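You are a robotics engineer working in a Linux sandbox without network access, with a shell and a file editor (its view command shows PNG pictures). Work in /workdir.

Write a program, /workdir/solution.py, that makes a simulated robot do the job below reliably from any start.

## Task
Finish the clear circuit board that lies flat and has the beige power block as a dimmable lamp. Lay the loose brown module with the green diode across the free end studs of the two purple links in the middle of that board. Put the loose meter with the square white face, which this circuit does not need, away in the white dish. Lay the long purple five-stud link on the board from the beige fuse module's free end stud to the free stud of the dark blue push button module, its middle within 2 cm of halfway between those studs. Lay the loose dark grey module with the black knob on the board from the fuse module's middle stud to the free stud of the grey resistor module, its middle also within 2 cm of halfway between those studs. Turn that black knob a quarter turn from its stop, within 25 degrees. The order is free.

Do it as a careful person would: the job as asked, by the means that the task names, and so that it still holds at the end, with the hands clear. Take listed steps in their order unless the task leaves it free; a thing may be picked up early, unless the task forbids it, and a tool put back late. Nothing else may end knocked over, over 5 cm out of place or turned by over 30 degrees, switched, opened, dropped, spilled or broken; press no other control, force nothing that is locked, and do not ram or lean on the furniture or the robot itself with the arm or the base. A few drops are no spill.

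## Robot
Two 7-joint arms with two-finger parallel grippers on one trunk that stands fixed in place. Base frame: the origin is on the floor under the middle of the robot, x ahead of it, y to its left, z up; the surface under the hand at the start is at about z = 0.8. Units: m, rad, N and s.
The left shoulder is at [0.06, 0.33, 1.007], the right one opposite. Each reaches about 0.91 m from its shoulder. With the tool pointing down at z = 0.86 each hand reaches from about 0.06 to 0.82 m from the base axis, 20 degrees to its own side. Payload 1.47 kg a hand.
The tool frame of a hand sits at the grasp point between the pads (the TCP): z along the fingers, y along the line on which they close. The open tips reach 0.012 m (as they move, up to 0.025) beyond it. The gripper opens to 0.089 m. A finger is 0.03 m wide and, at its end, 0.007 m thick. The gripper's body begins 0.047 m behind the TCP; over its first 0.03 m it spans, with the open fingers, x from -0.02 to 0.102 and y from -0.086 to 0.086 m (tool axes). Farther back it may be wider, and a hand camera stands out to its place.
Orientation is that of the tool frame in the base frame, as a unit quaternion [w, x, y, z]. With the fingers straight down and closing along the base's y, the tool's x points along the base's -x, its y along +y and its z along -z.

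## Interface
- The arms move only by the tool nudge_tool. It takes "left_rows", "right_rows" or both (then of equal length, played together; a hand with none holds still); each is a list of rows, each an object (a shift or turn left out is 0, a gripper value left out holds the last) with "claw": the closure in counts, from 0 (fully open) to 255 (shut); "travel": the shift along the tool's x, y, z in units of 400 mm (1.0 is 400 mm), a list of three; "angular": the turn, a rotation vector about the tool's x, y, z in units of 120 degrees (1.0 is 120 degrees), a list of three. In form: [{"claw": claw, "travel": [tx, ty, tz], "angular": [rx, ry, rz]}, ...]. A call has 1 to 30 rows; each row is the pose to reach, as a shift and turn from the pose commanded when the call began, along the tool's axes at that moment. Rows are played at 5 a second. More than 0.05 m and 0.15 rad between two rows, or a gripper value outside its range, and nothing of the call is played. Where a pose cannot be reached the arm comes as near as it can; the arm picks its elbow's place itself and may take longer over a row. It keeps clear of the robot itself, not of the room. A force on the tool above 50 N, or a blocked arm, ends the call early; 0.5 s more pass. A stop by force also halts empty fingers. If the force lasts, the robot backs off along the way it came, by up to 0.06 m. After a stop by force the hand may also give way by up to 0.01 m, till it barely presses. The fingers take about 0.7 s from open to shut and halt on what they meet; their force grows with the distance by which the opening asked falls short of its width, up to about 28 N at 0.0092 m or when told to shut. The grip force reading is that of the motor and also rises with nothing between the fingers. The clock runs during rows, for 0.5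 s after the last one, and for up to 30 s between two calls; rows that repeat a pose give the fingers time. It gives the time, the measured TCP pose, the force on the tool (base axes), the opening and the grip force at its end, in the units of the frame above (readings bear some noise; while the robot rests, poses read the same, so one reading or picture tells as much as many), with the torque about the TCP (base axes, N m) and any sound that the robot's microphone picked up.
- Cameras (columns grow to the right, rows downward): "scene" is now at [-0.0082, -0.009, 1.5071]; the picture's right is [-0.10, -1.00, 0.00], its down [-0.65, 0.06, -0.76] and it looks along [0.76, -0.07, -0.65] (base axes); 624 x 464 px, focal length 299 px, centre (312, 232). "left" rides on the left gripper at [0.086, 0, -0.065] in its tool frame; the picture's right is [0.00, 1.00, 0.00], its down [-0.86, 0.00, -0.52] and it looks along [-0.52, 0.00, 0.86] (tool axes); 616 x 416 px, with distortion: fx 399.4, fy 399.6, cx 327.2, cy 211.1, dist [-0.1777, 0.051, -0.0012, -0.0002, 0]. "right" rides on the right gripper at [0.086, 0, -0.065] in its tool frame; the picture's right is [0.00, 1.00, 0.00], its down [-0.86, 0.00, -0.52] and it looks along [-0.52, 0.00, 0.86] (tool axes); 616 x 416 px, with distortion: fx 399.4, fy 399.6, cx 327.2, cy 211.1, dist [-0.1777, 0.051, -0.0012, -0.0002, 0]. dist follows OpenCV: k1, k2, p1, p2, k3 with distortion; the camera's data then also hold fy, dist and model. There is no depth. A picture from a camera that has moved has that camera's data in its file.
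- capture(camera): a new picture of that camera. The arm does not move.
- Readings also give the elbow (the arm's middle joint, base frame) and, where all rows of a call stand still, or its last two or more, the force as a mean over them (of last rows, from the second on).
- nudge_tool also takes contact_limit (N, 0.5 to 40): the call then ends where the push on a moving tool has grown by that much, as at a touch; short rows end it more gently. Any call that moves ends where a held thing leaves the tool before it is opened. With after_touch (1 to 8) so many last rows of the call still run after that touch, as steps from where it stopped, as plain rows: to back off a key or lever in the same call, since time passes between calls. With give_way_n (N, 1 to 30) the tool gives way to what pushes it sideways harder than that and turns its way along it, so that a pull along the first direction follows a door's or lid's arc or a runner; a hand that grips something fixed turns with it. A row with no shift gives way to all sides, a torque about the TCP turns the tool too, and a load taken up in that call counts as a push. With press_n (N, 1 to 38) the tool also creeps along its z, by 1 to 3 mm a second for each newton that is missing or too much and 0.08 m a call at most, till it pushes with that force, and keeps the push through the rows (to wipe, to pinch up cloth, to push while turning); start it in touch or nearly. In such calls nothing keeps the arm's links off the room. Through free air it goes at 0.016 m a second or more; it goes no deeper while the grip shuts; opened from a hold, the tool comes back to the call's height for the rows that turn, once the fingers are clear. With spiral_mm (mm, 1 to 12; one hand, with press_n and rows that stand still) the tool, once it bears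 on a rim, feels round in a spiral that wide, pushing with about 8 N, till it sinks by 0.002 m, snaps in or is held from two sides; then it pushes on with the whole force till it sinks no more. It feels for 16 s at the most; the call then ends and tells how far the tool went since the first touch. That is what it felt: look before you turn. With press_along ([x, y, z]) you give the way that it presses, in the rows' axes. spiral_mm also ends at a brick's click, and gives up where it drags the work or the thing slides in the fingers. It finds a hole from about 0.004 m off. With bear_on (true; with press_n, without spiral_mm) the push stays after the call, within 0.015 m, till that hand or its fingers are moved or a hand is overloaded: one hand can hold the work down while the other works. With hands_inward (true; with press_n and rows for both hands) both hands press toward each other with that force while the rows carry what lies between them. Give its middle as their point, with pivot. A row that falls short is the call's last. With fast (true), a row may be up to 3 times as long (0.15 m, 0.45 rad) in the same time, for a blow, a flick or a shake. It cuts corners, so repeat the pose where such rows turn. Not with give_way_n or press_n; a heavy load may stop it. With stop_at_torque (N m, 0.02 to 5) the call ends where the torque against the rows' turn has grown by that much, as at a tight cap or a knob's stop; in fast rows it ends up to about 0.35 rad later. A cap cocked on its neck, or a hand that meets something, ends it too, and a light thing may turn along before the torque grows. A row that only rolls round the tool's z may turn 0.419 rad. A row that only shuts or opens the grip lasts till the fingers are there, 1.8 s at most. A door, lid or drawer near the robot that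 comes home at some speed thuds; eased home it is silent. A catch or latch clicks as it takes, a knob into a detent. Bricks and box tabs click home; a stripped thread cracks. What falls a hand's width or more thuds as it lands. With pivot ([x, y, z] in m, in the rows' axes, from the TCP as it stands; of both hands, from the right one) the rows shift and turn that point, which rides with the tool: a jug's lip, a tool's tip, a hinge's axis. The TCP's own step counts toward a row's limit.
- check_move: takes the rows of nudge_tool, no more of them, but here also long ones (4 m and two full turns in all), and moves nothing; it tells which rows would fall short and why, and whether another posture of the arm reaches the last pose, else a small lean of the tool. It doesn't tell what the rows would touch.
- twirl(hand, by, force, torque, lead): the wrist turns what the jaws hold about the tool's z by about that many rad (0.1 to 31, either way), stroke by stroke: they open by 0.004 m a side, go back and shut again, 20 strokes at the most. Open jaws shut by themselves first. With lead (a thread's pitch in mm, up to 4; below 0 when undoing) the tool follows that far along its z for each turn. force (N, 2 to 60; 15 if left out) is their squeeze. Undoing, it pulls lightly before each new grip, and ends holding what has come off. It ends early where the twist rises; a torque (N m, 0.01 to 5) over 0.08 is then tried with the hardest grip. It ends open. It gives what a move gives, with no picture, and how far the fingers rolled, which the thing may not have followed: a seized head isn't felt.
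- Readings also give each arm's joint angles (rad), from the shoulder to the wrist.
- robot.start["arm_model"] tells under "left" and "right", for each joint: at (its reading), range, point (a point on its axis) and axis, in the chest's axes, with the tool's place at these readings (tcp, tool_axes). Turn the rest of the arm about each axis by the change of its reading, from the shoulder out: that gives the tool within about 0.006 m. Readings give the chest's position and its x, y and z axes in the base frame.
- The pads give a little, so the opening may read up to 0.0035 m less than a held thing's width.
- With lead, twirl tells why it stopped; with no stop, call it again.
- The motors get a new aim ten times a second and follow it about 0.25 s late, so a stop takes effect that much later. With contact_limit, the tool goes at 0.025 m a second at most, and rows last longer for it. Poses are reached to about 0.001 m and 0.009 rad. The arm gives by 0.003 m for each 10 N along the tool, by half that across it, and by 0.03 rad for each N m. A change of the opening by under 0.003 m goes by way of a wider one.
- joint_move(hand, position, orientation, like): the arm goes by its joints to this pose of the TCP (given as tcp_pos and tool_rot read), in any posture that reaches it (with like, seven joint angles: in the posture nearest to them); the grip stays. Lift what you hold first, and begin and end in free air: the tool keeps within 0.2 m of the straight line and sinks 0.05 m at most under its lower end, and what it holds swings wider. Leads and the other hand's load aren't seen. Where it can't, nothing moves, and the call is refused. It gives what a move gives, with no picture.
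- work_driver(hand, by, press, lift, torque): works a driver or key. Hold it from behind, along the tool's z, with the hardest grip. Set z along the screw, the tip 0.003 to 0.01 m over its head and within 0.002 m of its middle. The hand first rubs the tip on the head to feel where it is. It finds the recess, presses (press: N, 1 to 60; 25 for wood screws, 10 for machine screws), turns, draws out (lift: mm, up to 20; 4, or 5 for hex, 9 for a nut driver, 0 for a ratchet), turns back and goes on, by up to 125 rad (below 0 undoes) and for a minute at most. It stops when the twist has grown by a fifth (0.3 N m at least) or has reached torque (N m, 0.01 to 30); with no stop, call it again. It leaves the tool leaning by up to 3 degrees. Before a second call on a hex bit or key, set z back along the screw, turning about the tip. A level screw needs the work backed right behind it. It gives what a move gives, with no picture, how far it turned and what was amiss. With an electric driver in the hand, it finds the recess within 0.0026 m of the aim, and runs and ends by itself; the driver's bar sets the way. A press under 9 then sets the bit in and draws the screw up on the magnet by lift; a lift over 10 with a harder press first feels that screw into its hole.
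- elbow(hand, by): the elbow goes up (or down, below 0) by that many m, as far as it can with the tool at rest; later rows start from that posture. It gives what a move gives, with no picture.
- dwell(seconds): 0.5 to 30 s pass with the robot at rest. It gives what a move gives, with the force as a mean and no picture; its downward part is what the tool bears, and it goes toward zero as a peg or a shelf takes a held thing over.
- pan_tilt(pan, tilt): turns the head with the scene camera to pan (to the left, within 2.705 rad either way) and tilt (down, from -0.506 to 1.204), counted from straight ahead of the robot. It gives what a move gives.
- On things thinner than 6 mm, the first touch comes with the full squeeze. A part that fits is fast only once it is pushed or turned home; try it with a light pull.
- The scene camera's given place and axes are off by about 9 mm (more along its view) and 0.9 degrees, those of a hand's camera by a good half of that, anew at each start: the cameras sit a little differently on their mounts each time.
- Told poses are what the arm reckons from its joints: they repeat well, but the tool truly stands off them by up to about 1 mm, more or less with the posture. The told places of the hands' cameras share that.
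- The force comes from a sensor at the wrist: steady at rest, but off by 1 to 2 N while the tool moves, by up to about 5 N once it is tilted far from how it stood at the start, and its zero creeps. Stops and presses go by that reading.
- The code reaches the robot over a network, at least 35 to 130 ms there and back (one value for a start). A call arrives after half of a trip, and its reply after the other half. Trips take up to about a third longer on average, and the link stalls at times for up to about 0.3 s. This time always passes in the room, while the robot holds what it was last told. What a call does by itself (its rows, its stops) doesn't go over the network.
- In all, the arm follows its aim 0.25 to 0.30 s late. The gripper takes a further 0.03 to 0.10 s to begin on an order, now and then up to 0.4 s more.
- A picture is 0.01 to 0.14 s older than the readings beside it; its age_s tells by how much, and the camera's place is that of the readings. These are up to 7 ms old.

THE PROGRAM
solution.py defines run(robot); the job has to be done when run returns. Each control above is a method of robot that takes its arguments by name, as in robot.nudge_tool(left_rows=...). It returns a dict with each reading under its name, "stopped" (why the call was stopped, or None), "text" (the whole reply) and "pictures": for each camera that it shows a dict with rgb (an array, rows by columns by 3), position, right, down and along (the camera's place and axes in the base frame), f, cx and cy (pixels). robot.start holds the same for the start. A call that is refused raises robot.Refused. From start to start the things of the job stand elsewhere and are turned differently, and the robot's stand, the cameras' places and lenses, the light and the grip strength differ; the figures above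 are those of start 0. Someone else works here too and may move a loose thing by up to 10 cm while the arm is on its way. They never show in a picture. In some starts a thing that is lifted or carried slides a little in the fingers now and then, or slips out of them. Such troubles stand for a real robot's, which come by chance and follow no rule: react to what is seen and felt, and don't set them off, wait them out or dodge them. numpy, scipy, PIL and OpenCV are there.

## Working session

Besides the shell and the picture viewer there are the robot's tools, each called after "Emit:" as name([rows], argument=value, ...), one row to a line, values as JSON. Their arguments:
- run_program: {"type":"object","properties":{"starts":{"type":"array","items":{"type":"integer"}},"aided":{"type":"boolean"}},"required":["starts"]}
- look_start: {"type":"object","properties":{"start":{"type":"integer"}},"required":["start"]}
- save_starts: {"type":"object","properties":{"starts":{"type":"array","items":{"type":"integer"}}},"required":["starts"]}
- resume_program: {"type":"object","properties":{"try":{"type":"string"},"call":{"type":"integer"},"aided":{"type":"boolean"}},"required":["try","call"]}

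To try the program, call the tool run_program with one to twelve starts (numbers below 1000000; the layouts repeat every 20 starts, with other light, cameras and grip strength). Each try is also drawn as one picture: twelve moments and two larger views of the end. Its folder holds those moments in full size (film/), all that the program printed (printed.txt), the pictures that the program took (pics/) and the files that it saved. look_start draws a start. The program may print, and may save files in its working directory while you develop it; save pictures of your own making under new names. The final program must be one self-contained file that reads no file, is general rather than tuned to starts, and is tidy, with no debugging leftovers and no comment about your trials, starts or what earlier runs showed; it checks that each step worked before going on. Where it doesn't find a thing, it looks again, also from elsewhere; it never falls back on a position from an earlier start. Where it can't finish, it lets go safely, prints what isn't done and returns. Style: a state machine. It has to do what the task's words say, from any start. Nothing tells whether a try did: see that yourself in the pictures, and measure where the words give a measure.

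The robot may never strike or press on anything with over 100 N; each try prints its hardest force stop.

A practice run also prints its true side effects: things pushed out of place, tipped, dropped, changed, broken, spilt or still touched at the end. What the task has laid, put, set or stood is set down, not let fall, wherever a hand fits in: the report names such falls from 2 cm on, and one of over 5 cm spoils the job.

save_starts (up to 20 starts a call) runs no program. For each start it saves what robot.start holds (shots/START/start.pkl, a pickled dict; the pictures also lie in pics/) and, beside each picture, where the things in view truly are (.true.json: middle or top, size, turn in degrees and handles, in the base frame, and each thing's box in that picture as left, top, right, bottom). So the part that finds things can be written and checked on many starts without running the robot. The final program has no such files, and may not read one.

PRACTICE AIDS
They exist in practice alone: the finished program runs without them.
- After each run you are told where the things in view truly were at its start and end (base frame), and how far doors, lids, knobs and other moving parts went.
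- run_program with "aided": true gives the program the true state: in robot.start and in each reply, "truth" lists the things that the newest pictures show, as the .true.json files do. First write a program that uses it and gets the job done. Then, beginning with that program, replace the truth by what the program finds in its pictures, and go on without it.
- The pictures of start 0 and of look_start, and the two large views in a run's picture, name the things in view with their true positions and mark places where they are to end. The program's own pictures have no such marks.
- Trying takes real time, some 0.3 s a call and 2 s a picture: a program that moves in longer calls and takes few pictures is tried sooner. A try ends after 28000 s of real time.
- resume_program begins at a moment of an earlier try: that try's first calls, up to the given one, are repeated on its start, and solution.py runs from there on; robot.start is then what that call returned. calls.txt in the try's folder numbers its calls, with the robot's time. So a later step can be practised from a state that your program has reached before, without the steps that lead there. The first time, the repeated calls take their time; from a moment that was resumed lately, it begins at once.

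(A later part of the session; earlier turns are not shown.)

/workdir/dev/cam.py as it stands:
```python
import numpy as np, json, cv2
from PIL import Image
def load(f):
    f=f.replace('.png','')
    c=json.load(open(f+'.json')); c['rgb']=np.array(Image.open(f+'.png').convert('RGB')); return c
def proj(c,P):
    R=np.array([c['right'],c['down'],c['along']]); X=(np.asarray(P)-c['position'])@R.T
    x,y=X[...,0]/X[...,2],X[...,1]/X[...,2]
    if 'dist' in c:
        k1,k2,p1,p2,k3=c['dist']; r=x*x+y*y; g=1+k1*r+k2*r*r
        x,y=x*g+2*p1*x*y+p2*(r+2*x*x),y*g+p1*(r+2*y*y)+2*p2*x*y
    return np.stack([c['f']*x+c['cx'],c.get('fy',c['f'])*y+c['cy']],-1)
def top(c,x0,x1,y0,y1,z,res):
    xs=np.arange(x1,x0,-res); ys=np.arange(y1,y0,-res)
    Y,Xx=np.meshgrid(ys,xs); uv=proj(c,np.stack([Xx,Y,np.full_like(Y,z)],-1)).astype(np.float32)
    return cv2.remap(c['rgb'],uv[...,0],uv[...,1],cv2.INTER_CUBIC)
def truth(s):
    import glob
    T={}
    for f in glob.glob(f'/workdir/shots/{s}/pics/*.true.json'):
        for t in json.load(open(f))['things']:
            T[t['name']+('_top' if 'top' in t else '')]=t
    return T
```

```bash
cd /workdir; mkdir -p src; cat > src/1_geometry.py <<'E'
"""Finish the snap-circuit lamp: lay the diode, link and knob module, set the knob, stow the meter.

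The file has five layers: outline models of the things, vision that fits those models to
pictures, an arm model with a planner, a thin driver for the hands, and the state machine.
Poses are 4 x 4 matrices; lengths are in metres, angles in radians.
"""
import itertools
from dataclasses import dataclass

import cv2
import numpy as np
from scipy.spatial.transform import Rotation

TABLE_Z = 0.8
HANDS = ("left", "right")
DEG = np.pi / 180
inv = np.linalg.inv
norm = np.linalg.norm


# ---------------------------------------------------------------- geometry

def frame(x=0.0, y=0.0, z=0.0, yaw=0.0, pitch=0.0, roll=0.0):
    cy, cp, cr = np.cos([yaw, pitch, roll])
    sy, sp, sr = np.sin([yaw, pitch, roll])
    return np.array([[cy * cp, cy * sp * sr - sy * cr, cy * sp * cr + sy * sr, x],
                     [sy * cp, sy * sp * sr + cy * cr, sy * sp * cr - cy * sr, y],
                     [-sp, cp * sr, cp * cr, z],
                     [0.0, 0.0, 0.0, 1.0]])


def apply(pose, points):
    """Points (n, 3) carried by one pose or by a stack of poses."""
    return points @ np.swapaxes(pose[..., :3, :3], -1, -2) + pose[..., None, :3, 3]


def wrap(angle, period=2 * np.pi):
    return (angle + period / 2) % period - period / 2


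def yaw_of(pose):
    return np.arctan2(pose[1, 0], pose[0, 0])


def tilt_of(pose):
    return np.arccos(np.clip(pose[2, 2], -1, 1))


def on_table(pose):
    return frame(pose[0, 3], pose[1, 3], TABLE_Z, yaw_of(pose))


def raised(pose, height):
    return frame(z=height) @ pose


def apart(a, b):
    """Distance and angle between two poses."""
    return norm(a[:3, 3] - b[:3, 3]), Rotation.from_matrix(a[:3, :3].T @ b[:3, :3]).magnitude()


def between(a, b, steps):
    """Poses on the straight way from a to b, without a."""
    share = np.arange(1, steps + 1)[:, None] / steps
    turn = Rotation.from_matrix(a[:3, :3].T @ b[:3, :3]).as_rotvec()
    poses = np.tile(np.eye(4), (steps, 1, 1))
    poses[:, :3, :3] = a[:3, :3] @ Rotation.from_rotvec(share * turn).as_matrix()
    poses[:, :3, 3] = a[:3, 3] + share * (b[:3, 3] - a[:3, 3])
    return poses


def lattice(xs, ys, zs):
    return np.array(list(itertools.product(xs, ys, zs)), float)


def at_height(outline, z):
    return np.c_[outline, np.full(len(outline), z)]


E
cat > src/2_models.py <<'E'
# ---------------------------------------------------------------- what the things look like

GRID = 0.028      # stud spacing of the kit
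PLATE = 0.007     # thickness of a module or link
BOARD = 0.004     # thickness of the clear board
PERCH = 0.002     # a part that is laid on studs, not pressed home, rests this high above them

GREY, RIM, METAL, INK = (135, 135, 135), (175, 172, 165), (170, 170, 170), (185, 182, 182)
PURPLE, BROWN, GREEN, BEIGE = (92, 50, 115), (130, 78, 52), (55, 130, 55), (200, 162, 120)
SLATE, BLACK, WHITE = (66, 70, 72), (32, 32, 32), (185, 186, 176)
LIGHT_BLUE, DARK_BLUE, CLEAR = (105, 135, 160), (58, 88, 115), (128, 127, 142)
FINGER_HALF_WIDTH = 0.015
FULL_OPENING = 0.089


@dataclass
class Patch:
    """A level face. Its edge is used for fitting if it has a cue: the colour step into it."""
    outline: np.ndarray
    z: float
    colour: tuple
    cue: np.ndarray = None
    wall: float = 0.0     # depth of side walls of the same colour

    def placed(self, pose):
        outline = apply(pose, at_height(self.outline, 0))[:, :2]
        return Patch(outline, self.z + pose[2, 3], self.colour, self.cue, self.wall)


def step_cue(inner, outer):
    step = np.subtract(inner, outer, dtype=float)
    return step / norm(step)


def hue_cue(colour):
    return 2 * step_cue(colour, [np.mean(colour)] * 3)


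def octagon(half_x, half_y, cut=1e-4, x=0.0, y=0.0):
    half = [(half_x, half_y - cut), (half_x - cut, half_y),
            (cut - half_x, half_y), (-half_x, half_y - cut)]
    return np.r_[half, np.negative(half)] + (x, y)


def rounded(half_x, half_y, radius, x=0.0):
    angles = (np.arange(20) + 0.5) * np.pi / 10
    rays = np.c_[np.cos(angles), np.sin(angles)]
    return np.sign(rays) * (half_x - radius, half_y - radius) + 1.012 * radius * rays + (x, 0)


def disc(radius, x=0.0):
    return rounded(radius, radius, radius, x)


def stud_patches(colour, places):
    cue = -hue_cue(colour) if np.ptp(colour) > 30 else step_cue(METAL, BLACK)
    return [Patch(disc(0.0041, GRID * k), PLATE + 0.0003, METAL, cue) for k in places]


def module_patches(colour, studs=(-1, 1)):
    cue = hue_cue(colour) if np.mean(colour) > 120 else step_cue(colour, RIM)
    return [Patch(octagon(0.0385, 0.0105, 0.006), PLATE, RIM),
            Patch(octagon(0.0374, 0.0094, 0.0054), PLATE, colour, cue),
            *stud_patches(colour, studs)]


def link_patches(studs):
    places = np.arange(studs) - (studs - 1) / 2
    side = [(GRID * k + dx, y) for k in places[::-1]
            for dx, y in ((0.0075, 0.005), (0.003, 0.007), (-0.003, 0.007), (-0.0075, 0.005))]
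    end = GRID * places[-1] + 0.007
    side[0], side[-1] = (end, 0.003), (-end, 0.003)
    return [Patch(np.r_[side, np.negative(side)], PLATE, PURPLE, hue_cue(PURPLE), PLATE),
            *stud_patches(PURPLE, places)]


def spanning(peg_a, peg_b, level):
    """Pose on the board of a part that joins two pegs (row, column), on the given storey."""
    a, b = (GRID * (np.array(peg) - (4.5, 0)) for peg in (peg_a, peg_b))
    return frame(*(a + b) / 2, BOARD + PLATE * level, np.arctan2(b[1] - a[1], b[0] - a[0]))


def block(half_x, half_y, top, x=0.0, y=0.0):
    """An upright box: the pose of its top face and its half sizes."""
    return frame(x, y, top), np.array([half_x, half_y])


class Model:
    """A thing's faces (for vision) and boxes (for clearance), about the middle of its foot."""

    def __init__(self, patches, blocks, plane=PLATE, symmetric=True, spacing=0.0015):
        self.patches, self.blocks, self.plane, self.symmetric = patches, blocks, plane, symmetric
        self.half = np.abs(np.vstack([p.outline for p in patches])).max(axis=0)
        self.underside = lattice(np.linspace(-1, 1, 9) * self.half[0],
                                 np.array([-1, 1]) * blocks[0][1][1], [0])
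        samples = [sample for k, patch in enumerate(patches) if patch.cue is not None
                   for sample in self._edge_samples(patch, patches[k + 1:], spacing)]
        self.points, self.outward, self.cues, self.walls = map(np.array, zip(*samples))

    @staticmethod
    def _edge_samples(patch, later, spacing):
        ring = np.r_[patch.outline, patch.outline[:1]]
        sides = np.diff(ring, axis=0)
        lengths = norm(sides, axis=1)
        ends = np.cumsum(lengths)
        covers = [np.float32(p.outline * 1000) for p in later if p.z > patch.z + 0.002]
        count = 2 * int(ends[-1] / spacing / 2)
        for run_length in (np.arange(count) + 0.5) * ends[-1] / count:
            k = np.searchsorted(ends, run_length)
            along = sides[k] / lengths[k]
            point = ring[k + 1] - along * (ends[k] - run_length)
            if all(cv2.pointPolygonTest(c, tuple(point * 1000), True) < -1.5 for c in covers):
                yield (*point, patch.z), (along[1], -along[0], 0), patch.cue, patch.wall


def board_model():
    patches = [Patch(rounded(0.14, 0.098, 0.006), BOARD, CLEAR),
               Patch(octagon(0.0385, 0.0235, 0.005, -0.098, 0.07), BOARD + PLATE, BEIGE)]
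    blocks = [block(0.14, 0.098, 0.0072),
              block(0.0385, 0.0235, 0.014, -0.098, 0.07),     # power block
              block(0.028, 0.013, 0.030, -0.088, 0.081),
              block(0.008, 0.018, 0.072, -0.091, 0.093),      # its plug and lead
              block(0.03, 0.006, 0.06, -0.065, 0.106),
              block(0.1, 0.004, 0.004, 0.06, 0.105),
              block(0.005, 0.008, 0.029, -0.126, 0.028),      # slide switch
              block(0.006, 0.006, 0.021, 0.014, -0.056),      # push button
              block(0.004, 0.004, 0.034, 0.042, 0.0),         # white diode
              block(0.007, 0.007, 0.022, 0.042, 0.056)]       # spare spacers
    fitted = [((0, -2), (0, 0), 0, module_patches(BEIGE, (-1, 0, 1))),
              ((2, -1), (4, -1), 0, module_patches(SLATE)),
              ((4, 1), (6, 1), 0, module_patches(SLATE)),
              ((4, -2), (6, -2), 0, module_patches(DARK_BLUE)),
              ((2, 1), (3, 1), 0, link_patches(2)),
              ((0, 0), (0, 2), 1, module_patches(LIGHT_BLUE)),
              ((2, 0), (2, 2), 1, link_patches(3)),
              ((3, 1), (4, 1), 1, link_patches(2)),
              ((4, -1), (4, 0), 1, link_patches(2)),
              ((6, -2), (6, -1), 1, link_patches(2)),
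              ((6, -1), (6, 1), 2, [Patch(octagon(0.0385, 0.0105, 0.006), PLATE, WHITE)])]
    for peg_a, peg_b, level, faces in fitted:
        pose = spanning(peg_a, peg_b, level)
        half = faces[0].outline.max(axis=0)
        patches += [face.placed(pose) for face in faces]
        blocks += [(raised(pose, PLATE), half),
                   (raised(pose, PLATE + 0.004), np.array([half[0] - half[1], 0]) + 0.0025)]
    patches.append(Patch(octagon(0.027, 0.012, x=-0.088, y=0.081), 0.030, BEIGE, wall=0.019))
    return Model(patches, blocks, plane=0.014, symmetric=False, spacing=0.002)


KNOB_TOP = 0.0265
LIGHTER = step_cue(WHITE, BLACK)
MODELS = {
    "board": board_model(),
    "dish": Model([Patch(rounded(0.055, 0.0375, 0.009), 0.014, WHITE, 2 * LIGHTER),
                   Patch(rounded(0.053, 0.0355, 0.007), 0.014, (160, 161, 151), -2 * LIGHTER),
                   Patch(rounded(0.047, 0.0295, 0.006), 0.014, (178, 179, 168))],
                  [block(0.055, 0.0375, 0.002)]
                  + [block(0.055, 0.002, 0.014, y=y) for y in (-0.0355, 0.0355)]
                  + [block(0.002, 0.0375, 0.014, x=x) for x in (-0.053, 0.053)],
                  plane=0.014, spacing=0.003),
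    "dimmer": Model(module_patches(SLATE) + [Patch(disc(0.0075), KNOB_TOP, BLACK, wall=0.019)],
                    [block(0.0385, 0.0105, PLATE), block(0.031, 0.003, 0.0105),
                     block(0.008, 0.008, KNOB_TOP)]),
    "diode": Model(module_patches(BROWN)
                   + [Patch(octagon(0.004, 0.001, x=-0.0175), PLATE, INK),
                      Patch(octagon(0.001, 0.004, x=-0.0175), PLATE, INK),
                      Patch(octagon(0.009, 0.0018, x=0.0133), PLATE, (165, 145, 135)),
                      Patch(disc(0.0034), PLATE + 0.002, GREEN, hue_cue(np.subtract(GREEN, BROWN)))],
                   [block(0.0385, 0.0105, PLATE), block(0.031, 0.003, 0.0115)], symmetric=False),
    "link": Model(link_patches(5), [block(0.063, 0.007, PLATE), block(0.059, 0.003, 0.0105)]),
    "meter": Model(module_patches((45, 45, 45))
                   + [Patch(octagon(0.0183, 0.0144), 0.0185, BLACK, wall=0.0115),
                      Patch(octagon(0.0171, 0.0132), 0.017, WHITE, LIGHTER)],
                   [block(0.0385, 0.0105, PLATE), block(0.03, 0.002, 0.0105),
                    block(0.0183, 0.0144, 0.019)], plane=0.013),
}

# Where the parts belong on the board. The diode's plus end (its -x) faces the power block's plus.
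SEATS = {"dimmer": raised(spanning((0, -1), (2, -1), 1), PERCH),
         "diode": raised(spanning((2, 0), (4, 0), 2), PERCH),
         "link": raised(spanning((0, -2), (4, -2), 1), PERCH)}


def tip_reach(opening):
    """How far the fingertips stand beyond the TCP; they swing forward as they shut."""
    return np.sqrt(0.055 ** 2 - (0.0355 - (FULL_OPENING - opening) / 2) ** 2) - 0.030


def finger_boxes(opening):
    """Corner points of the slim end and of the thicker root of both fingers."""
    tip, across = tip_reach(opening), (-FINGER_HALF_WIDTH, FINGER_HALF_WIDTH)
    return [lattice(across, side * (opening / 2 + np.array([0, thickness])), tip - np.array(span))
            for side in (-1, 1) for thickness, span in ((0.007, (0, 0.016)), (0.0135, (0.016, 0.05)))]


E
cat > src/3_vision.py <<'E'
# ---------------------------------------------------------------- vision

def colour_features(rgb):
    """Log brightness and two hue ratios."""
    r, g, b = np.moveaxis(np.log(rgb + 25.0), -1, 0)
    return np.float32([(r + g + b) / 3, 2.5 * (r - g), 2.5 * (b - g)])


class Picture:
    """A white-balanced picture with its camera's pose and a mask of what is not hidden."""

    def __init__(self, shot, correction=np.eye(4), tool=None, opening=None):
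        rgb = np.float32(shot["rgb"])
        lit = rgb[(rgb.min(axis=2) > 50) & (rgb.max(axis=2) < 245)]
        self.rgb = rgb / np.median(lit / lit[:, 1:2], axis=0) if len(lit) else rgb
        self.focal = np.array([shot["f"], shot.get("fy", shot["f"])])
        self.centre = np.array([shot["cx"], shot["cy"]])
        self.distortion = shot.get("dist", np.zeros(5))
        told = frame(*shot["position"])
        told[:3, :3] = Rotation.from_matrix(
            np.transpose([shot["right"], shot["down"], shot["along"]])).as_matrix()
        self.camera = told @ correction
        self.tool = tool
        self.clear = np.zeros(rgb.shape[:2], np.float32)
        self.clear[3:-3, 3:-3] = 1
        if tool is not None:
            for box in finger_boxes(opening):
                self.hide(apply(tool, box))

    def project(self, points, adjust=np.eye(4)):
        camera = self.camera @ adjust
        x, y, depth = np.moveaxis((points - camera[:3, 3]) @ camera[:3, :3], -1, 0)
        x, y = (np.clip(v / np.maximum(depth, 1e-3), -2, 2) for v in (x, y))
        k1, k2, p1, p2, k3 = self.distortion
        r2 = x * x + y * y
        gain = 1 + r2 * (k1 + r2 * (k2 + r2 * k3))
        return self.centre + self.focal * np.stack(
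            [x * gain + 2 * p1 * x * y + p2 * (r2 + 2 * x * x),
             y * gain + 2 * p2 * x * y + p1 * (r2 + 2 * y * y)], axis=-1)

    def hide(self, points):
        hull = cv2.convexHull(np.int32(self.project(points)))
        cv2.fillConvexPoly(self.clear, hull, 0)
        cv2.polylines(self.clear, [hull], True, 0, 3)

    def sample(self, pixels):
        """Colours at a 2-D array of pixels, and which of them are in plain view."""
        pixels = np.float32(pixels)
        return (cv2.remap(self.rgb, pixels, None, cv2.INTER_LINEAR, borderMode=cv2.BORDER_REPLICATE),
                cv2.remap(self.clear, pixels, None, cv2.INTER_NEAREST) > 0)

    def pixels_per_metre(self, point):
        return self.focal[0] / norm(point - self.camera[:3, 3])


def draw_template(model, yaw, slant, cell):
    """The model as a top view shows it, when seen with that slant (shift per height)."""
    fine = 3
    extent = np.abs(frame(yaw=yaw)[:2, :2]) @ model.half + 0.014
    size = 2 * np.int32(extent / cell) + 1
    canvas = np.full((*size[::-1] * fine, 3), (118, 118, 118), np.uint8)
    cover = np.zeros(canvas.shape[:2], np.uint8)
    for patch in model.patches:
        outline = patch.placed(frame(yaw=yaw)).outline
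        for z in np.linspace(patch.z - patch.wall, patch.z, 1 + int(patch.wall / 0.003)):
            spots = (outline + (z - model.plane) * slant) * fine / cell + (size * fine - 1) / 2
            ring = [np.int32(np.round(spots * 8))]
            cv2.fillPoly(canvas, ring, patch.colour, shift=3)
            cv2.fillPoly(cover, ring, 1, shift=3)
            cv2.polylines(cover, ring, True, 1, int(0.01 * fine / cell), shift=3)
    canvas, weight = (cv2.resize(np.float32(image), tuple(map(int, size)), interpolation=cv2.INTER_AREA)
                      for image in (canvas, cover))
    features = colour_features(cv2.GaussianBlur(canvas, (0, 0), 0.7))
    weight /= weight.sum()
    features[0] -= (features[0] * weight).sum()
    return features * weight / np.sqrt((features ** 2 * weight).sum()), weight


def search(picture, model, middle, radius, count=4):
    """The best matches (score, pose) of a model lying level within a square about a point."""
    cell = max(0.0015, radius / 220, model.half[0] / 45)
    plane = TABLE_Z + model.plane
    cells = int((radius + model.half[0]) / cell)
    fine = (np.arange(4 * cells) - 0.5) * cell / 2 - cells * cell
    xs, ys = np.meshgrid(middle[0] + fine, middle[1] + fine)
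    rgb, seen = picture.sample(picture.project(np.stack([xs, ys, np.full_like(xs, plane)], -1)))
    if not seen.any():
        return []
    rgb[~seen] = np.median(rgb[seen][::7])
    view = colour_features(cv2.resize(rgb, None, fx=0.5, fy=0.5, interpolation=cv2.INTER_AREA))
    energy = (view ** 2).sum(axis=0)
    eye = picture.camera[:3, 3]
    slant = np.clip((middle[:2] - eye[:2]) / (eye[2] - plane), -1, 1)
    step = (5 if model.half[0] > 0.06 else 10) * DEG
    yaws = np.arange(0, np.pi * (1 if model.symmetric else 2) - 1e-6, step)
    best, best_yaw = np.zeros_like(energy), np.zeros_like(energy)
    for yaw in yaws:
        template, weight = draw_template(model, yaw, slant, cell)
        match = sum(cv2.filter2D(v, -1, t) for v, t in zip(view, template))
        spread = cv2.filter2D(energy, -1, weight) - cv2.filter2D(view[0], -1, weight) ** 2
        score = match / np.sqrt(np.maximum(spread, 0) + 0.07 ** 2) * seen[::2, ::2]
        best_yaw[score > best] = yaw
        best = np.maximum(best, score)
    matches = []
    for _ in range(count):
        _, score, _, (column, row) = cv2.minMaxLoc(best)
        x, y = middle[:2] + (np.array([column, row]) - cells) * cell
        matches.append((score, frame(x, y, TABLE_Z, best_yaw[row, column])))
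        cv2.circle(best, (column, row), int(0.015 / cell), 0, -1)
    return [match for match in matches if match[0] > 0.3]


def find_edges(picture, model, pose, reach, adjust=np.eye(4)):
    """For each visible edge point of the model, the matching colour step within reach of it.

    Gives the model points, the pixels found, the edge normals there and the steps' strength.
    """
    eye = apply(inv(pose), picture.camera[None, :3, 3])
    points = model.points.copy()
    points[:, 2] -= model.walls * (((eye - points) * model.outward).sum(axis=1) > 0)
    pixels = picture.project(apply(pose, points), adjust)
    ahead = points + 1e-4 * np.cross((0, 0, 1), model.outward)
    along = picture.project(apply(pose, ahead), adjust) - pixels
    along /= norm(along, axis=1, keepdims=True) + 1e-12
    normals = np.c_[-along[:, 1], along[:, 0]]
    span = max(2.0, reach * picture.pixels_per_metre(pose[:3, 3]))
    offsets = np.arange(-int(2 * span) - 2, int(2 * span) + 3) / 2
    line = pixels[:, None] + offsets[:, None] * normals[:, None]
    rgb, seen = picture.sample(line)
    rgb = (rgb + sum(picture.sample(line + side * along[:, None])[0] for side in (-1, 1))) / 3
    profile = np.einsum("nkc,nc->nk", rgb, model.cues)
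    steps = (profile[:, :-4] - profile[:, 4:]) / (rgb.mean(axis=2)[:, 2:-2] + 15) * seen[:, 2:-2]
    before, here, after = steps[:, :-2], steps[:, 1:-1], steps[:, 2:]
    offsets = offsets[3:-3]
    merit = np.sqrt(np.maximum(here, 0)) * (here >= before) * (here >= after)
    pick = np.arange(len(points)), np.argmax(merit * (1 - 0.5 * (offsets / span) ** 2), axis=1)
    bend = np.minimum(before[pick] - 2 * here[pick] + after[pick], -1e-6)
    shift = offsets[pick[1]] + np.clip((before[pick] - after[pick]) / bend / 4, -0.25, 0.25)
    strength = np.clip((merit[pick] ** 2 - 0.06) / 0.12, 0, 1)
    visible = seen[:, seen.shape[1] // 2]
    return [v[visible] for v in (points, pixels + shift[:, None] * normals, normals, strength)]


@dataclass
class Sighting:
    pose: np.ndarray
    support: float        # share of the visible edges that were found where the pose puts them
    visible: float        # share of the edges in view
    adjust: np.ndarray    # correction of the camera's pose


# How far a fit may stray from its guess: x, y, z, yaw, pitch, roll in the thing's own axes.
LYING = (0.01, 0.01, 0, 0.2, 0, 0)
ANYHOW = (0.01, 0.01, 0.01, 0.2, 0.2, 0.1)
FIXED = (0, 0, 0, 0, 0, 0)
MOUNT_PLAY = (0.005, 0.005, 0.005, 0.01, 0.01, 0.01)


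def fit(pictures, model, guess, slack, mount_slack=FIXED, reaches=(0.004, 0.0025, 0.0012, 0.0006)):
    """Pull a model's edges onto those in the pictures, refining the camera's mount if it has slack."""
    scale = np.r_[slack, mount_slack]
    free = np.eye(12)[scale > 0] * scale
    state = np.zeros(len(free))

    def unpack(values):
        values = values @ free
        return guess @ frame(*values[:6]), frame(*values[6:])

    def misses(values):
        pose, adjust = unpack(values)
        return np.concatenate([((p.project(apply(pose, points), adjust) - found) * normals).sum(axis=1)
                               for p, (points, found, normals, _) in zip(pictures, edges)])

    for reach in reaches:
        pose, adjust = unpack(state)
        edges = [find_edges(p, model, pose, reach, adjust) for p in pictures]
        strength = np.concatenate([e[3] for e in edges])
        if len(strength) < 10:
            return Sighting(guess, 0.0, 0.0, np.eye(4))
        tolerance = max(0.6, 0.35 * reach * pictures[0].pixels_per_metre(pose[:3, 3]))
        for _ in range(4):
            miss = misses(state)
            slopes = np.array([misses(state + 1e-3 * axis) - miss for axis in np.eye(len(free))]) / 1e-3
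            weighted = slopes * strength / (1 + (miss / tolerance) ** 2) ** 2 / (2 * tolerance) ** 2
            state = state - np.linalg.solve(weighted @ slopes.T + np.eye(len(free)), weighted @ miss + state)
    pose, adjust = unpack(state)
    support = np.mean(strength * (np.abs(misses(state)) < 1.2))
    return Sighting(pose, support, len(strength) / len(model.points) / len(pictures), adjust)


def slid_along_view(picture, pose, height):
    """The pose that shows at the same spot of the picture, but lies that much higher."""
    ray = picture.camera[:3, 3] - raised(pose, PLATE)[:3, 3]
    return frame(*ray * height / ray[2]) @ pose


E
cat > dev/lib.py <<'E'
import glob,sys,json,pickle,time
import numpy as np, cv2
from PIL import Image
from cam import load,truth
src=''.join(open(f).read() for f in sorted(glob.glob('/workdir/src/[0-9]_*.py')))
open('/workdir/dev/_all.py','w').write(src)
from _all import *
import _all as S
np.set_printoptions(suppress=True,linewidth=200)
NAMES={'board':'flat circuit board','dish':'weighing dish','dimmer':'speed control module','diode':'green diode module','link':'five-stud link','meter':'meter module'}
def tpose(T,n):
    t=T.get(NAMES[n])
    return None if t is None else frame(*t['centre'][:2],t['foot_top_z'][0],(t['yaw']+(90 if n=='board' else 0))*DEG)
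def err(n,a,b):
    return np.round(np.r_[(a[:3,3]-b[:3,3])*1000,wrap(yaw_of(a)-yaw_of(b),np.pi if MODELS[n].symmetric else 2*np.pi)/DEG],1)
def overlay(pic,items,sc=2,adjust=np.eye(4)):
    im=cv2.resize(np.uint8(np.clip(pic.rgb*(.6+.4*pic.clear[...,None])+np.array([0,0,40])*(1-pic.clear[...,None]),0,255)),None,fx=sc,fy=sc,interpolation=cv2.INTER_CUBIC)
    for n,pose in items:
        pts,found,nr,st=find_edges(pic,MODELS[n],pose,.0006,adjust); px=pic.project(apply(pose,pts),adjust)
        for p,f,s in zip(px,found,st):
            ok=s>.5 and norm(p-f)<1.2
            cv2.circle(im,tuple(np.int32(np.round((p+.5)*sc-.5))),1 if sc>1 else 0,(0,255,0) if ok else (255,0,0),-1)
    return im
def grid(ims,cols,out='/workdir/dev/a.png'):
    h=max(i.shape[0] for i in ims);w=max(i.shape[1] for i in ims)
    W=np.zeros((-(-len(ims)//cols)*h,cols*w,3),np.uint8)
    for k,i in enumerate(ims): W[k//cols*h:k//cols*h+i.shape[0],k%cols*w:k%cols*w+i.shape[1]]=i
    Image.fromarray(W).save(out)
E
cat > dev/t3.py <<'E'
from lib import *
for s in range(20):
    st=pickle.load(open(f'/workdir/shots/{s}/start.pkl','rb')); T=truth(s); p=Picture(st['pictures']['scene']); t0=time.time()
    o=f'{s:2d}'
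    for n in MODELS:
        m=search(p,MODELS[n],np.array([.6,0]),.55,3); tp=tpose(T,n)
        o+=f' | {n} '+' '.join(f"{sc:.2f}{'*' if tp is not None and norm(P[:2,3]-tp[:2,3])<.06 and abs(err(n,P,tp)[3]+20)%180<40 else ''}" for sc,P in m)
    print(o,f'{time.time()-t0:.1f}s')
E
cd dev; python3 t3.py
```

```text
 0 | board 0.75* 0.62* 0.61* | dish 0.63 0.61 0.61 | dimmer 0.76 0.75* 0.67 | diode 0.81* 0.70 0.70 | link 0.87* 0.78* 0.75* | meter 0.79* 0.64 0.59 14.8s
 1 | board 0.64* 0.53* 0.51* | dish 0.67 0.67 0.66 | dimmer 0.80* 0.71 0.70 | diode 0.83* 0.77 0.71 | link 0.89* 0.77* 0.76* | meter 0.80* 0.60 0.59 14.4s
 2 | board 0.75* 0.66* 0.62* | dish 0.65 0.64 0.64 | dimmer 0.82* 0.67 0.67 | diode 0.84* 0.72 0.71 | link 0.89* 0.78 0.77* | meter 0.79* 0.60 0.59 15.6s
 3 | board 0.77* 0.65* 0.63* | dish 0.65 0.63 0.63 | dimmer 0.78* 0.78 0.69 | diode 0.79* 0.71 0.70 | link 0.86* 0.77* 0.76* | meter 0.76* 0.59 0.59 14.5s
 4 | board 0.79* 0.66* 0.65* | dish 0.60* 0.59 0.59 | dimmer 0.81* 0.70 0.67 | diode 0.86* 0.70 0.70 | link 0.72* 0.68 0.66 | meter 0.81* 0.58 0.57 14.9s
 5 | board 0.77* 0.62* 0.61* | dish 0.69 0.67 0.66 | dimmer 0.81* 0.77 0.70 | diode 0.85* 0.80 0.76 | link 0.89* 0.76* 0.76* | meter 0.79* 0.67 0.65 14.1s
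 6 | board 0.62* 0.57* 0.56* | dish 0.57 0.57 0.57 | dimmer 0.82* 0.75 0.72 | diode 0.84* 0.71 0.70 | link 0.83* 0.76* 0.71* | meter 0.81* 0.63 0.60 13.4s
 7 | board 0.77* 0.66* 0.63* | dish 0.57 0.57 0.57 | dimmer 0.81* 0.71 0.65 | diode 0.81* 0.72 0.72 | link 0.88* 0.80* 0.79* | meter 0.79* 0.61 0.60 13.6s
 8 | board 0.77* 0.64* 0.62* | dish 0.65 0.64 0.63 | dimmer 0.82* 0.78 0.76 | diode 0.85* 0.71 0.71 | link 0.89* 0.78* 0.78* | meter 0.78* 0.61 0.61 13.3s
 9 | board 0.78* 0.65* 0.64* | dish 0.62 0.62* 0.61 | dimmer 0.80* 0.71 0.69 | diode 0.81* 0.71 0.70 | link 0.87* 0.76* 0.75* | meter 0.83* 0.60 0.60 11.1s
10 | board 0.51* 0.43* 0.42* | dish 0.60 0.59 0.59* | dimmer 0.83* 0.69 0.67 | diode 0.83* 0.71 0.70 | link 0.88* 0.77* 0.77* | meter 0.81* 0.61 0.60 13.5s
11 | board 0.76* 0.66* 0.63* | dish 0.65 0.65 0.64 | dimmer 0.77* 0.70 0.66 | diode 0.74* 0.71 0.71 | link 0.70 0.67* 0.67 | meter 0.74* 0.65 0.58 13.9s
12 | board 0.64* 0.54* 0.49* | dish 0.62* 0.60 0.59 | dimmer 0.76* 0.74 0.69 | diode 0.78* 0.76 0.70 | link 0.76* 0.67* 0.66 | meter 0.79* 0.59 0.59 14.6s
13 | board 0.55* 0.45* 0.43* | dish 0.65 0.65 0.65 | dimmer 0.78* 0.72 0.65 | diode 0.86* 0.79 0.74 | link 0.90* 0.77* 0.77* | meter 0.78* 0.62 0.58 13.8s
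14 | board 0.63* 0.59* 0.55* | dish 0.66 0.65 0.64 | dimmer 0.82* 0.72 0.71 | diode 0.73* 0.73 0.70 | link 0.80* 0.73* 0.67 | meter 0.74* 0.64 0.60 15.7s
15 | board 0.76* 0.63* 0.62* | dish 0.66 0.66 0.66 | dimmer 0.78* 0.70 0.64 | diode 0.81* 0.71 0.70 | link 0.88* 0.77* 0.75* | meter 0.78* 0.64 0.63 14.4s
16 | board 0.78* 0.68* 0.63* | dish 0.63 0.63 0.63 | dimmer 0.81* 0.70 0.66 | diode 0.82* 0.80 0.74 | link 0.89* 0.77* 0.77* | meter 0.77* 0.60 0.59 14.0s
17 | board 0.74* 0.65* 0.57* | dish 0.66 0.66 0.65 | dimmer 0.81* 0.70 0.70 | diode 0.82* 0.78 0.73 | link 0.89* 0.77* 0.77* | meter 0.81* 0.62 0.60 14.4s
18 | board 0.78* 0.64* 0.63* | dish 0.68* 0.67 0.66 | dimmer 0.81* 0.74 0.70 | diode 0.82* 0.71 0.71 | link 0.90* 0.77* 0.77* | meter 0.80* 0.61 0.60 14.7s
19 | board 0.76* 0.64* 0.61* | dish 0.67 0.67 0.67 | dimmer 0.80* 0.74 0.73 | diode 0.88* 0.71 0.71 | link 0.88* 0.77* 0.76* | meter 0.80* 0.65 0.63 13.7s
```

```bash
cd /workdir && ls . src dev runs && cat src/1_geometry.py src/2_models.py
```

```text
.:
dev
pics
runs
shots
solution.py
src
start0

dev:
_all.py
a.png
b.png
base.py
cam.py
lib.py
m_hand.png
m_scene0.png
m_scene1.png
mont.py
t1.py
t2.py
t3.py
tab.py

runs:
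002_start0
003_start5
004_start5
005_start17
006_start17

src:
1_geometry.py
2_models.py
3_vision.py
"""Finish the snap-circuit lamp: lay the diode, link and knob module, set the knob, stow the meter.

The file has five layers: outline models of the things, vision that fits those models to
pictures, an arm model with a planner, a thin driver for the hands, and the state machine.
Poses are 4 x 4 matrices; lengths are in metres, angles in radians.
"""
import itertools
from dataclasses import dataclass

import cv2
import numpy as np
from scipy.spatial.transform import Rotation

TABLE_Z = 0.8
HANDS = ("left", "right")
DEG = np.pi / 180
inv = np.linalg.inv
norm = np.linalg.norm


# ---------------------------------------------------------------- geometry

def frame(x=0.0, y=0.0, z=0.0, yaw=0.0, pitch=0.0, roll=0.0):
    cy, cp, cr = np.cos([yaw, pitch, roll])
    sy, sp, sr = np.sin([yaw, pitch, roll])
    return np.array([[cy * cp, cy * sp * sr - sy * cr, cy * sp * cr + sy * sr, x],
                     [sy * cp, sy * sp * sr + cy * cr, sy * sp * cr - cy * sr, y],
                     [-sp, cp * sr, cp * cr, z],
                     [0.0, 0.0, 0.0, 1.0]])


def apply(pose, points):
    """Points (n, 3) carried by one pose or by a stack of poses."""
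    return points @ np.swapaxes(pose[..., :3, :3], -1, -2) + pose[..., None, :3, 3]


def wrap(angle, period=2 * np.pi):
    return (angle + period / 2) % period - period / 2


def yaw_of(pose):
    return np.arctan2(pose[1, 0], pose[0, 0])


def tilt_of(pose):
    return np.arccos(np.clip(pose[2, 2], -1, 1))


def on_table(pose):
    return frame(pose[0, 3], pose[1, 3], TABLE_Z, yaw_of(pose))


def raised(pose, height):
    return frame(z=height) @ pose


def apart(a, b):
    """Distance and angle between two poses."""
    return norm(a[:3, 3] - b[:3, 3]), Rotation.from_matrix(a[:3, :3].T @ b[:3, :3]).magnitude()


def between(a, b, steps):
    """Poses on the straight way from a to b, without a."""
    share = np.arange(1, steps + 1)[:, None] / steps
    turn = Rotation.from_matrix(a[:3, :3].T @ b[:3, :3]).as_rotvec()
    poses = np.tile(np.eye(4), (steps, 1, 1))
    poses[:, :3, :3] = a[:3, :3] @ Rotation.from_rotvec(share * turn).as_matrix()
    poses[:, :3, 3] = a[:3, 3] + share * (b[:3, 3] - a[:3, 3])
    return poses


def lattice(xs, ys, zs):
    return np.array(list(itertools.product(xs, ys, zs)), float)


def at_height(outline, z):
    return np.c_[outline, np.full(len(outline), z)]


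# ---------------------------------------------------------------- what the things look like

GRID = 0.028      # stud spacing of the kit
PLATE = 0.007     # thickness of a module or link
BOARD = 0.004     # thickness of the clear board
PERCH = 0.002     # a part that is laid on studs, not pressed home, rests this high above them

GREY, RIM, METAL, INK = (135, 135, 135), (175, 172, 165), (170, 170, 170), (185, 182, 182)
PURPLE, BROWN, GREEN, BEIGE = (92, 50, 115), (130, 78, 52), (55, 130, 55), (200, 162, 120)
SLATE, BLACK, WHITE = (66, 70, 72), (32, 32, 32), (185, 186, 176)
LIGHT_BLUE, DARK_BLUE, CLEAR = (105, 135, 160), (58, 88, 115), (128, 127, 142)
FINGER_HALF_WIDTH = 0.015
FULL_OPENING = 0.089


@dataclass
class Patch:
    """A level face. Its edge is used for fitting if it has a cue: the colour step into it."""
    outline: np.ndarray
    z: float
    colour: tuple
    cue: np.ndarray = None
    wall: float = 0.0     # depth of side walls of the same colour

    def placed(self, pose):
        outline = apply(pose, at_height(self.outline, 0))[:, :2]
        return Patch(outline, self.z + pose[2, 3], self.colour, self.cue, self.wall)


def step_cue(inner, outer):
    step = np.subtract(inner, outer, dtype=float)
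    return step / norm(step)


def hue_cue(colour):
    return 2 * step_cue(colour, [np.mean(colour)] * 3)


def octagon(half_x, half_y, cut=1e-4, x=0.0, y=0.0):
    half = [(half_x, half_y - cut), (half_x - cut, half_y),
            (cut - half_x, half_y), (-half_x, half_y - cut)]
    return np.r_[half, np.negative(half)] + (x, y)


def rounded(half_x, half_y, radius, x=0.0):
    angles = (np.arange(20) + 0.5) * np.pi / 10
    rays = np.c_[np.cos(angles), np.sin(angles)]
    return np.sign(rays) * (half_x - radius, half_y - radius) + 1.012 * radius * rays + (x, 0)


def disc(radius, x=0.0):
    return rounded(radius, radius, radius, x)


def stud_patches(colour, places):
    cue = -hue_cue(colour) if np.ptp(colour) > 30 else step_cue(METAL, BLACK)
    return [Patch(disc(0.0041, GRID * k), PLATE + 0.0003, METAL, cue) for k in places]


def module_patches(colour, studs=(-1, 1)):
    cue = hue_cue(colour) if np.mean(colour) > 120 else step_cue(colour, RIM)
    return [Patch(octagon(0.0385, 0.0105, 0.006), PLATE, RIM),
            Patch(octagon(0.0374, 0.0094, 0.0054), PLATE, colour, cue),
            *stud_patches(colour, studs)]


def link_patches(studs):
    places = np.arange(studs) - (studs - 1) / 2
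    side = [(GRID * k + dx, y) for k in places[::-1]
            for dx, y in ((0.0075, 0.005), (0.003, 0.007), (-0.003, 0.007), (-0.0075, 0.005))]
    end = GRID * places[-1] + 0.007
    side[0], side[-1] = (end, 0.003), (-end, 0.003)
    return [Patch(np.r_[side, np.negative(side)], PLATE, PURPLE, hue_cue(PURPLE), PLATE),
            *stud_patches(PURPLE, places)]


def spanning(peg_a, peg_b, level):
    """Pose on the board of a part that joins two pegs (row, column), on the given storey."""
    a, b = (GRID * (np.array(peg) - (4.5, 0)) for peg in (peg_a, peg_b))
    return frame(*(a + b) / 2, BOARD + PLATE * level, np.arctan2(b[1] - a[1], b[0] - a[0]))


def block(half_x, half_y, top, x=0.0, y=0.0):
    """An upright box: the pose of its top face and its half sizes."""
    return frame(x, y, top), np.array([half_x, half_y])


class Model:
    """A thing's faces (for vision) and boxes (for clearance), about the middle of its foot."""

    def __init__(self, patches, blocks, plane=PLATE, symmetric=True, spacing=0.0015):
        self.patches, self.blocks, self.plane, self.symmetric = patches, blocks, plane, symmetric
        self.half = np.abs(np.vstack([p.outline for p in patches])).max(axis=0)
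        self.underside = lattice(np.linspace(-1, 1, 9) * self.half[0],
                                 np.array([-1, 1]) * blocks[0][1][1], [0])
        samples = [sample for k, patch in enumerate(patches) if patch.cue is not None
                   for sample in self._edge_samples(patch, patches[k + 1:], spacing)]
        self.points, self.outward, self.cues, self.walls = map(np.array, zip(*samples))

    @staticmethod
    def _edge_samples(patch, later, spacing):
        ring = np.r_[patch.outline, patch.outline[:1]]
        sides = np.diff(ring, axis=0)
        lengths = norm(sides, axis=1)
        ends = np.cumsum(lengths)
        covers = [np.float32(p.outline * 1000) for p in later if p.z > patch.z + 0.002]
        count = 2 * int(ends[-1] / spacing / 2)
        for run_length in (np.arange(count) + 0.5) * ends[-1] / count:
            k = np.searchsorted(ends, run_length)
            along = sides[k] / lengths[k]
            point = ring[k + 1] - along * (ends[k] - run_length)
            if all(cv2.pointPolygonTest(c, tuple(point * 1000), True) < -1.5 for c in covers):
                yield (*point, patch.z), (along[1], -along[0], 0), patch.cue, patch.wall


def board_model():
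    patches = [Patch(rounded(0.14, 0.098, 0.006), BOARD, CLEAR),
               Patch(octagon(0.0385, 0.0235, 0.005, -0.098, 0.07), BOARD + PLATE, BEIGE)]
    blocks = [block(0.14, 0.098, 0.0072),
              block(0.0385, 0.0235, 0.014, -0.098, 0.07),     # power block
              block(0.028, 0.013, 0.030, -0.088, 0.081),
              block(0.008, 0.018, 0.072, -0.091, 0.093),      # its plug and lead
              block(0.03, 0.006, 0.06, -0.065, 0.106),
              block(0.1, 0.004, 0.004, 0.06, 0.105),
              block(0.005, 0.008, 0.029, -0.126, 0.028),      # slide switch
              block(0.006, 0.006, 0.021, 0.014, -0.056),      # push button
              block(0.004, 0.004, 0.034, 0.042, 0.0),         # white diode
              block(0.007, 0.007, 0.022, 0.042, 0.056)]       # spare spacers
    fitted = [((0, -2), (0, 0), 0, module_patches(BEIGE, (-1, 0, 1))),
              ((2, -1), (4, -1), 0, module_patches(SLATE)),
              ((4, 1), (6, 1), 0, module_patches(SLATE)),
              ((4, -2), (6, -2), 0, module_patches(DARK_BLUE)),
              ((2, 1), (3, 1), 0, link_patches(2)),
              ((0, 0), (0, 2), 1, module_patches(LIGHT_BLUE)),
              ((2, 0), (2, 2), 1, link_patches(3)),
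              ((3, 1), (4, 1), 1, link_patches(2)),
              ((4, -1), (4, 0), 1, link_patches(2)),
              ((6, -2), (6, -1), 1, link_patches(2)),
              ((6, -1), (6, 1), 2, [Patch(octagon(0.0385, 0.0105, 0.006), PLATE, WHITE)])]
    for peg_a, peg_b, level, faces in fitted:
        pose = spanning(peg_a, peg_b, level)
        half = faces[0].outline.max(axis=0)
        patches += [face.placed(pose) for face in faces]
        blocks += [(raised(pose, PLATE), half),
                   (raised(pose, PLATE + 0.004), np.array([half[0] - half[1], 0]) + 0.0025)]
    patches.append(Patch(octagon(0.027, 0.012, x=-0.088, y=0.081), 0.030, BEIGE, wall=0.019))
    return Model(patches, blocks, plane=0.014, symmetric=False, spacing=0.002)


KNOB_TOP = 0.0265
LIGHTER = step_cue(WHITE, BLACK)
MODELS = {
    "board": board_model(),
    "dish": Model([Patch(rounded(0.055, 0.0375, 0.009), 0.014, WHITE, 2 * LIGHTER),
                   Patch(rounded(0.053, 0.0355, 0.007), 0.014, (160, 161, 151), -2 * LIGHTER),
                   Patch(rounded(0.047, 0.0295, 0.006), 0.014, (178, 179, 168))],
                  [block(0.055, 0.0375, 0.002)]
                  + [block(0.055, 0.002, 0.014, y=y) for y in (-0.0355, 0.0355)]
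                  + [block(0.002, 0.0375, 0.014, x=x) for x in (-0.053, 0.053)],
                  plane=0.014, spacing=0.003),
    "dimmer": Model(module_patches(SLATE) + [Patch(disc(0.0075), KNOB_TOP, BLACK, wall=0.019)],
                    [block(0.0385, 0.0105, PLATE), block(0.031, 0.003, 0.0105),
                     block(0.008, 0.008, KNOB_TOP)]),
    "diode": Model(module_patches(BROWN)
                   + [Patch(octagon(0.004, 0.001, x=-0.0175), PLATE, INK),
                      Patch(octagon(0.001, 0.004, x=-0.0175), PLATE, INK),
                      Patch(octagon(0.009, 0.0018, x=0.0133), PLATE, (165, 145, 135)),
                      Patch(disc(0.0034), PLATE + 0.002, GREEN, hue_cue(np.subtract(GREEN, BROWN)))],
                   [block(0.0385, 0.0105, PLATE), block(0.031, 0.003, 0.0115)], symmetric=False),
    "link": Model(link_patches(5), [block(0.063, 0.007, PLATE), block(0.059, 0.003, 0.0105)]),
    "meter": Model(module_patches((45, 45, 45))
                   + [Patch(octagon(0.0183, 0.0144), 0.0185, BLACK, wall=0.0115),
                      Patch(octagon(0.0171, 0.0132), 0.017, WHITE, LIGHTER)],
                   [block(0.0385, 0.0105, PLATE), block(0.03, 0.002, 0.0105),
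                    block(0.0183, 0.0144, 0.019)], plane=0.013),
}

# Where the parts belong on the board. The diode's plus end (its -x) faces the power block's plus.
SEATS = {"dimmer": raised(spanning((0, -1), (2, -1), 1), PERCH),
         "diode": raised(spanning((2, 0), (4, 0), 2), PERCH),
         "link": raised(spanning((0, -2), (4, -2), 1), PERCH)}


def tip_reach(opening):
    """How far the fingertips stand beyond the TCP; they swing forward as they shut."""
    return np.sqrt(0.055 ** 2 - (0.0355 - (FULL_OPENING - opening) / 2) ** 2) - 0.030


def finger_boxes(opening):
    """Corner points of the slim end and of the thicker root of both fingers."""
    tip, across = tip_reach(opening), (-FINGER_HALF_WIDTH, FINGER_HALF_WIDTH)
    return [lattice(across, side * (opening / 2 + np.array([0, thickness])), tip - np.array(span))
            for side in (-1, 1) for thickness, span in ((0.007, (0, 0.016)), (0.0135, (0.016, 0.05)))]
```

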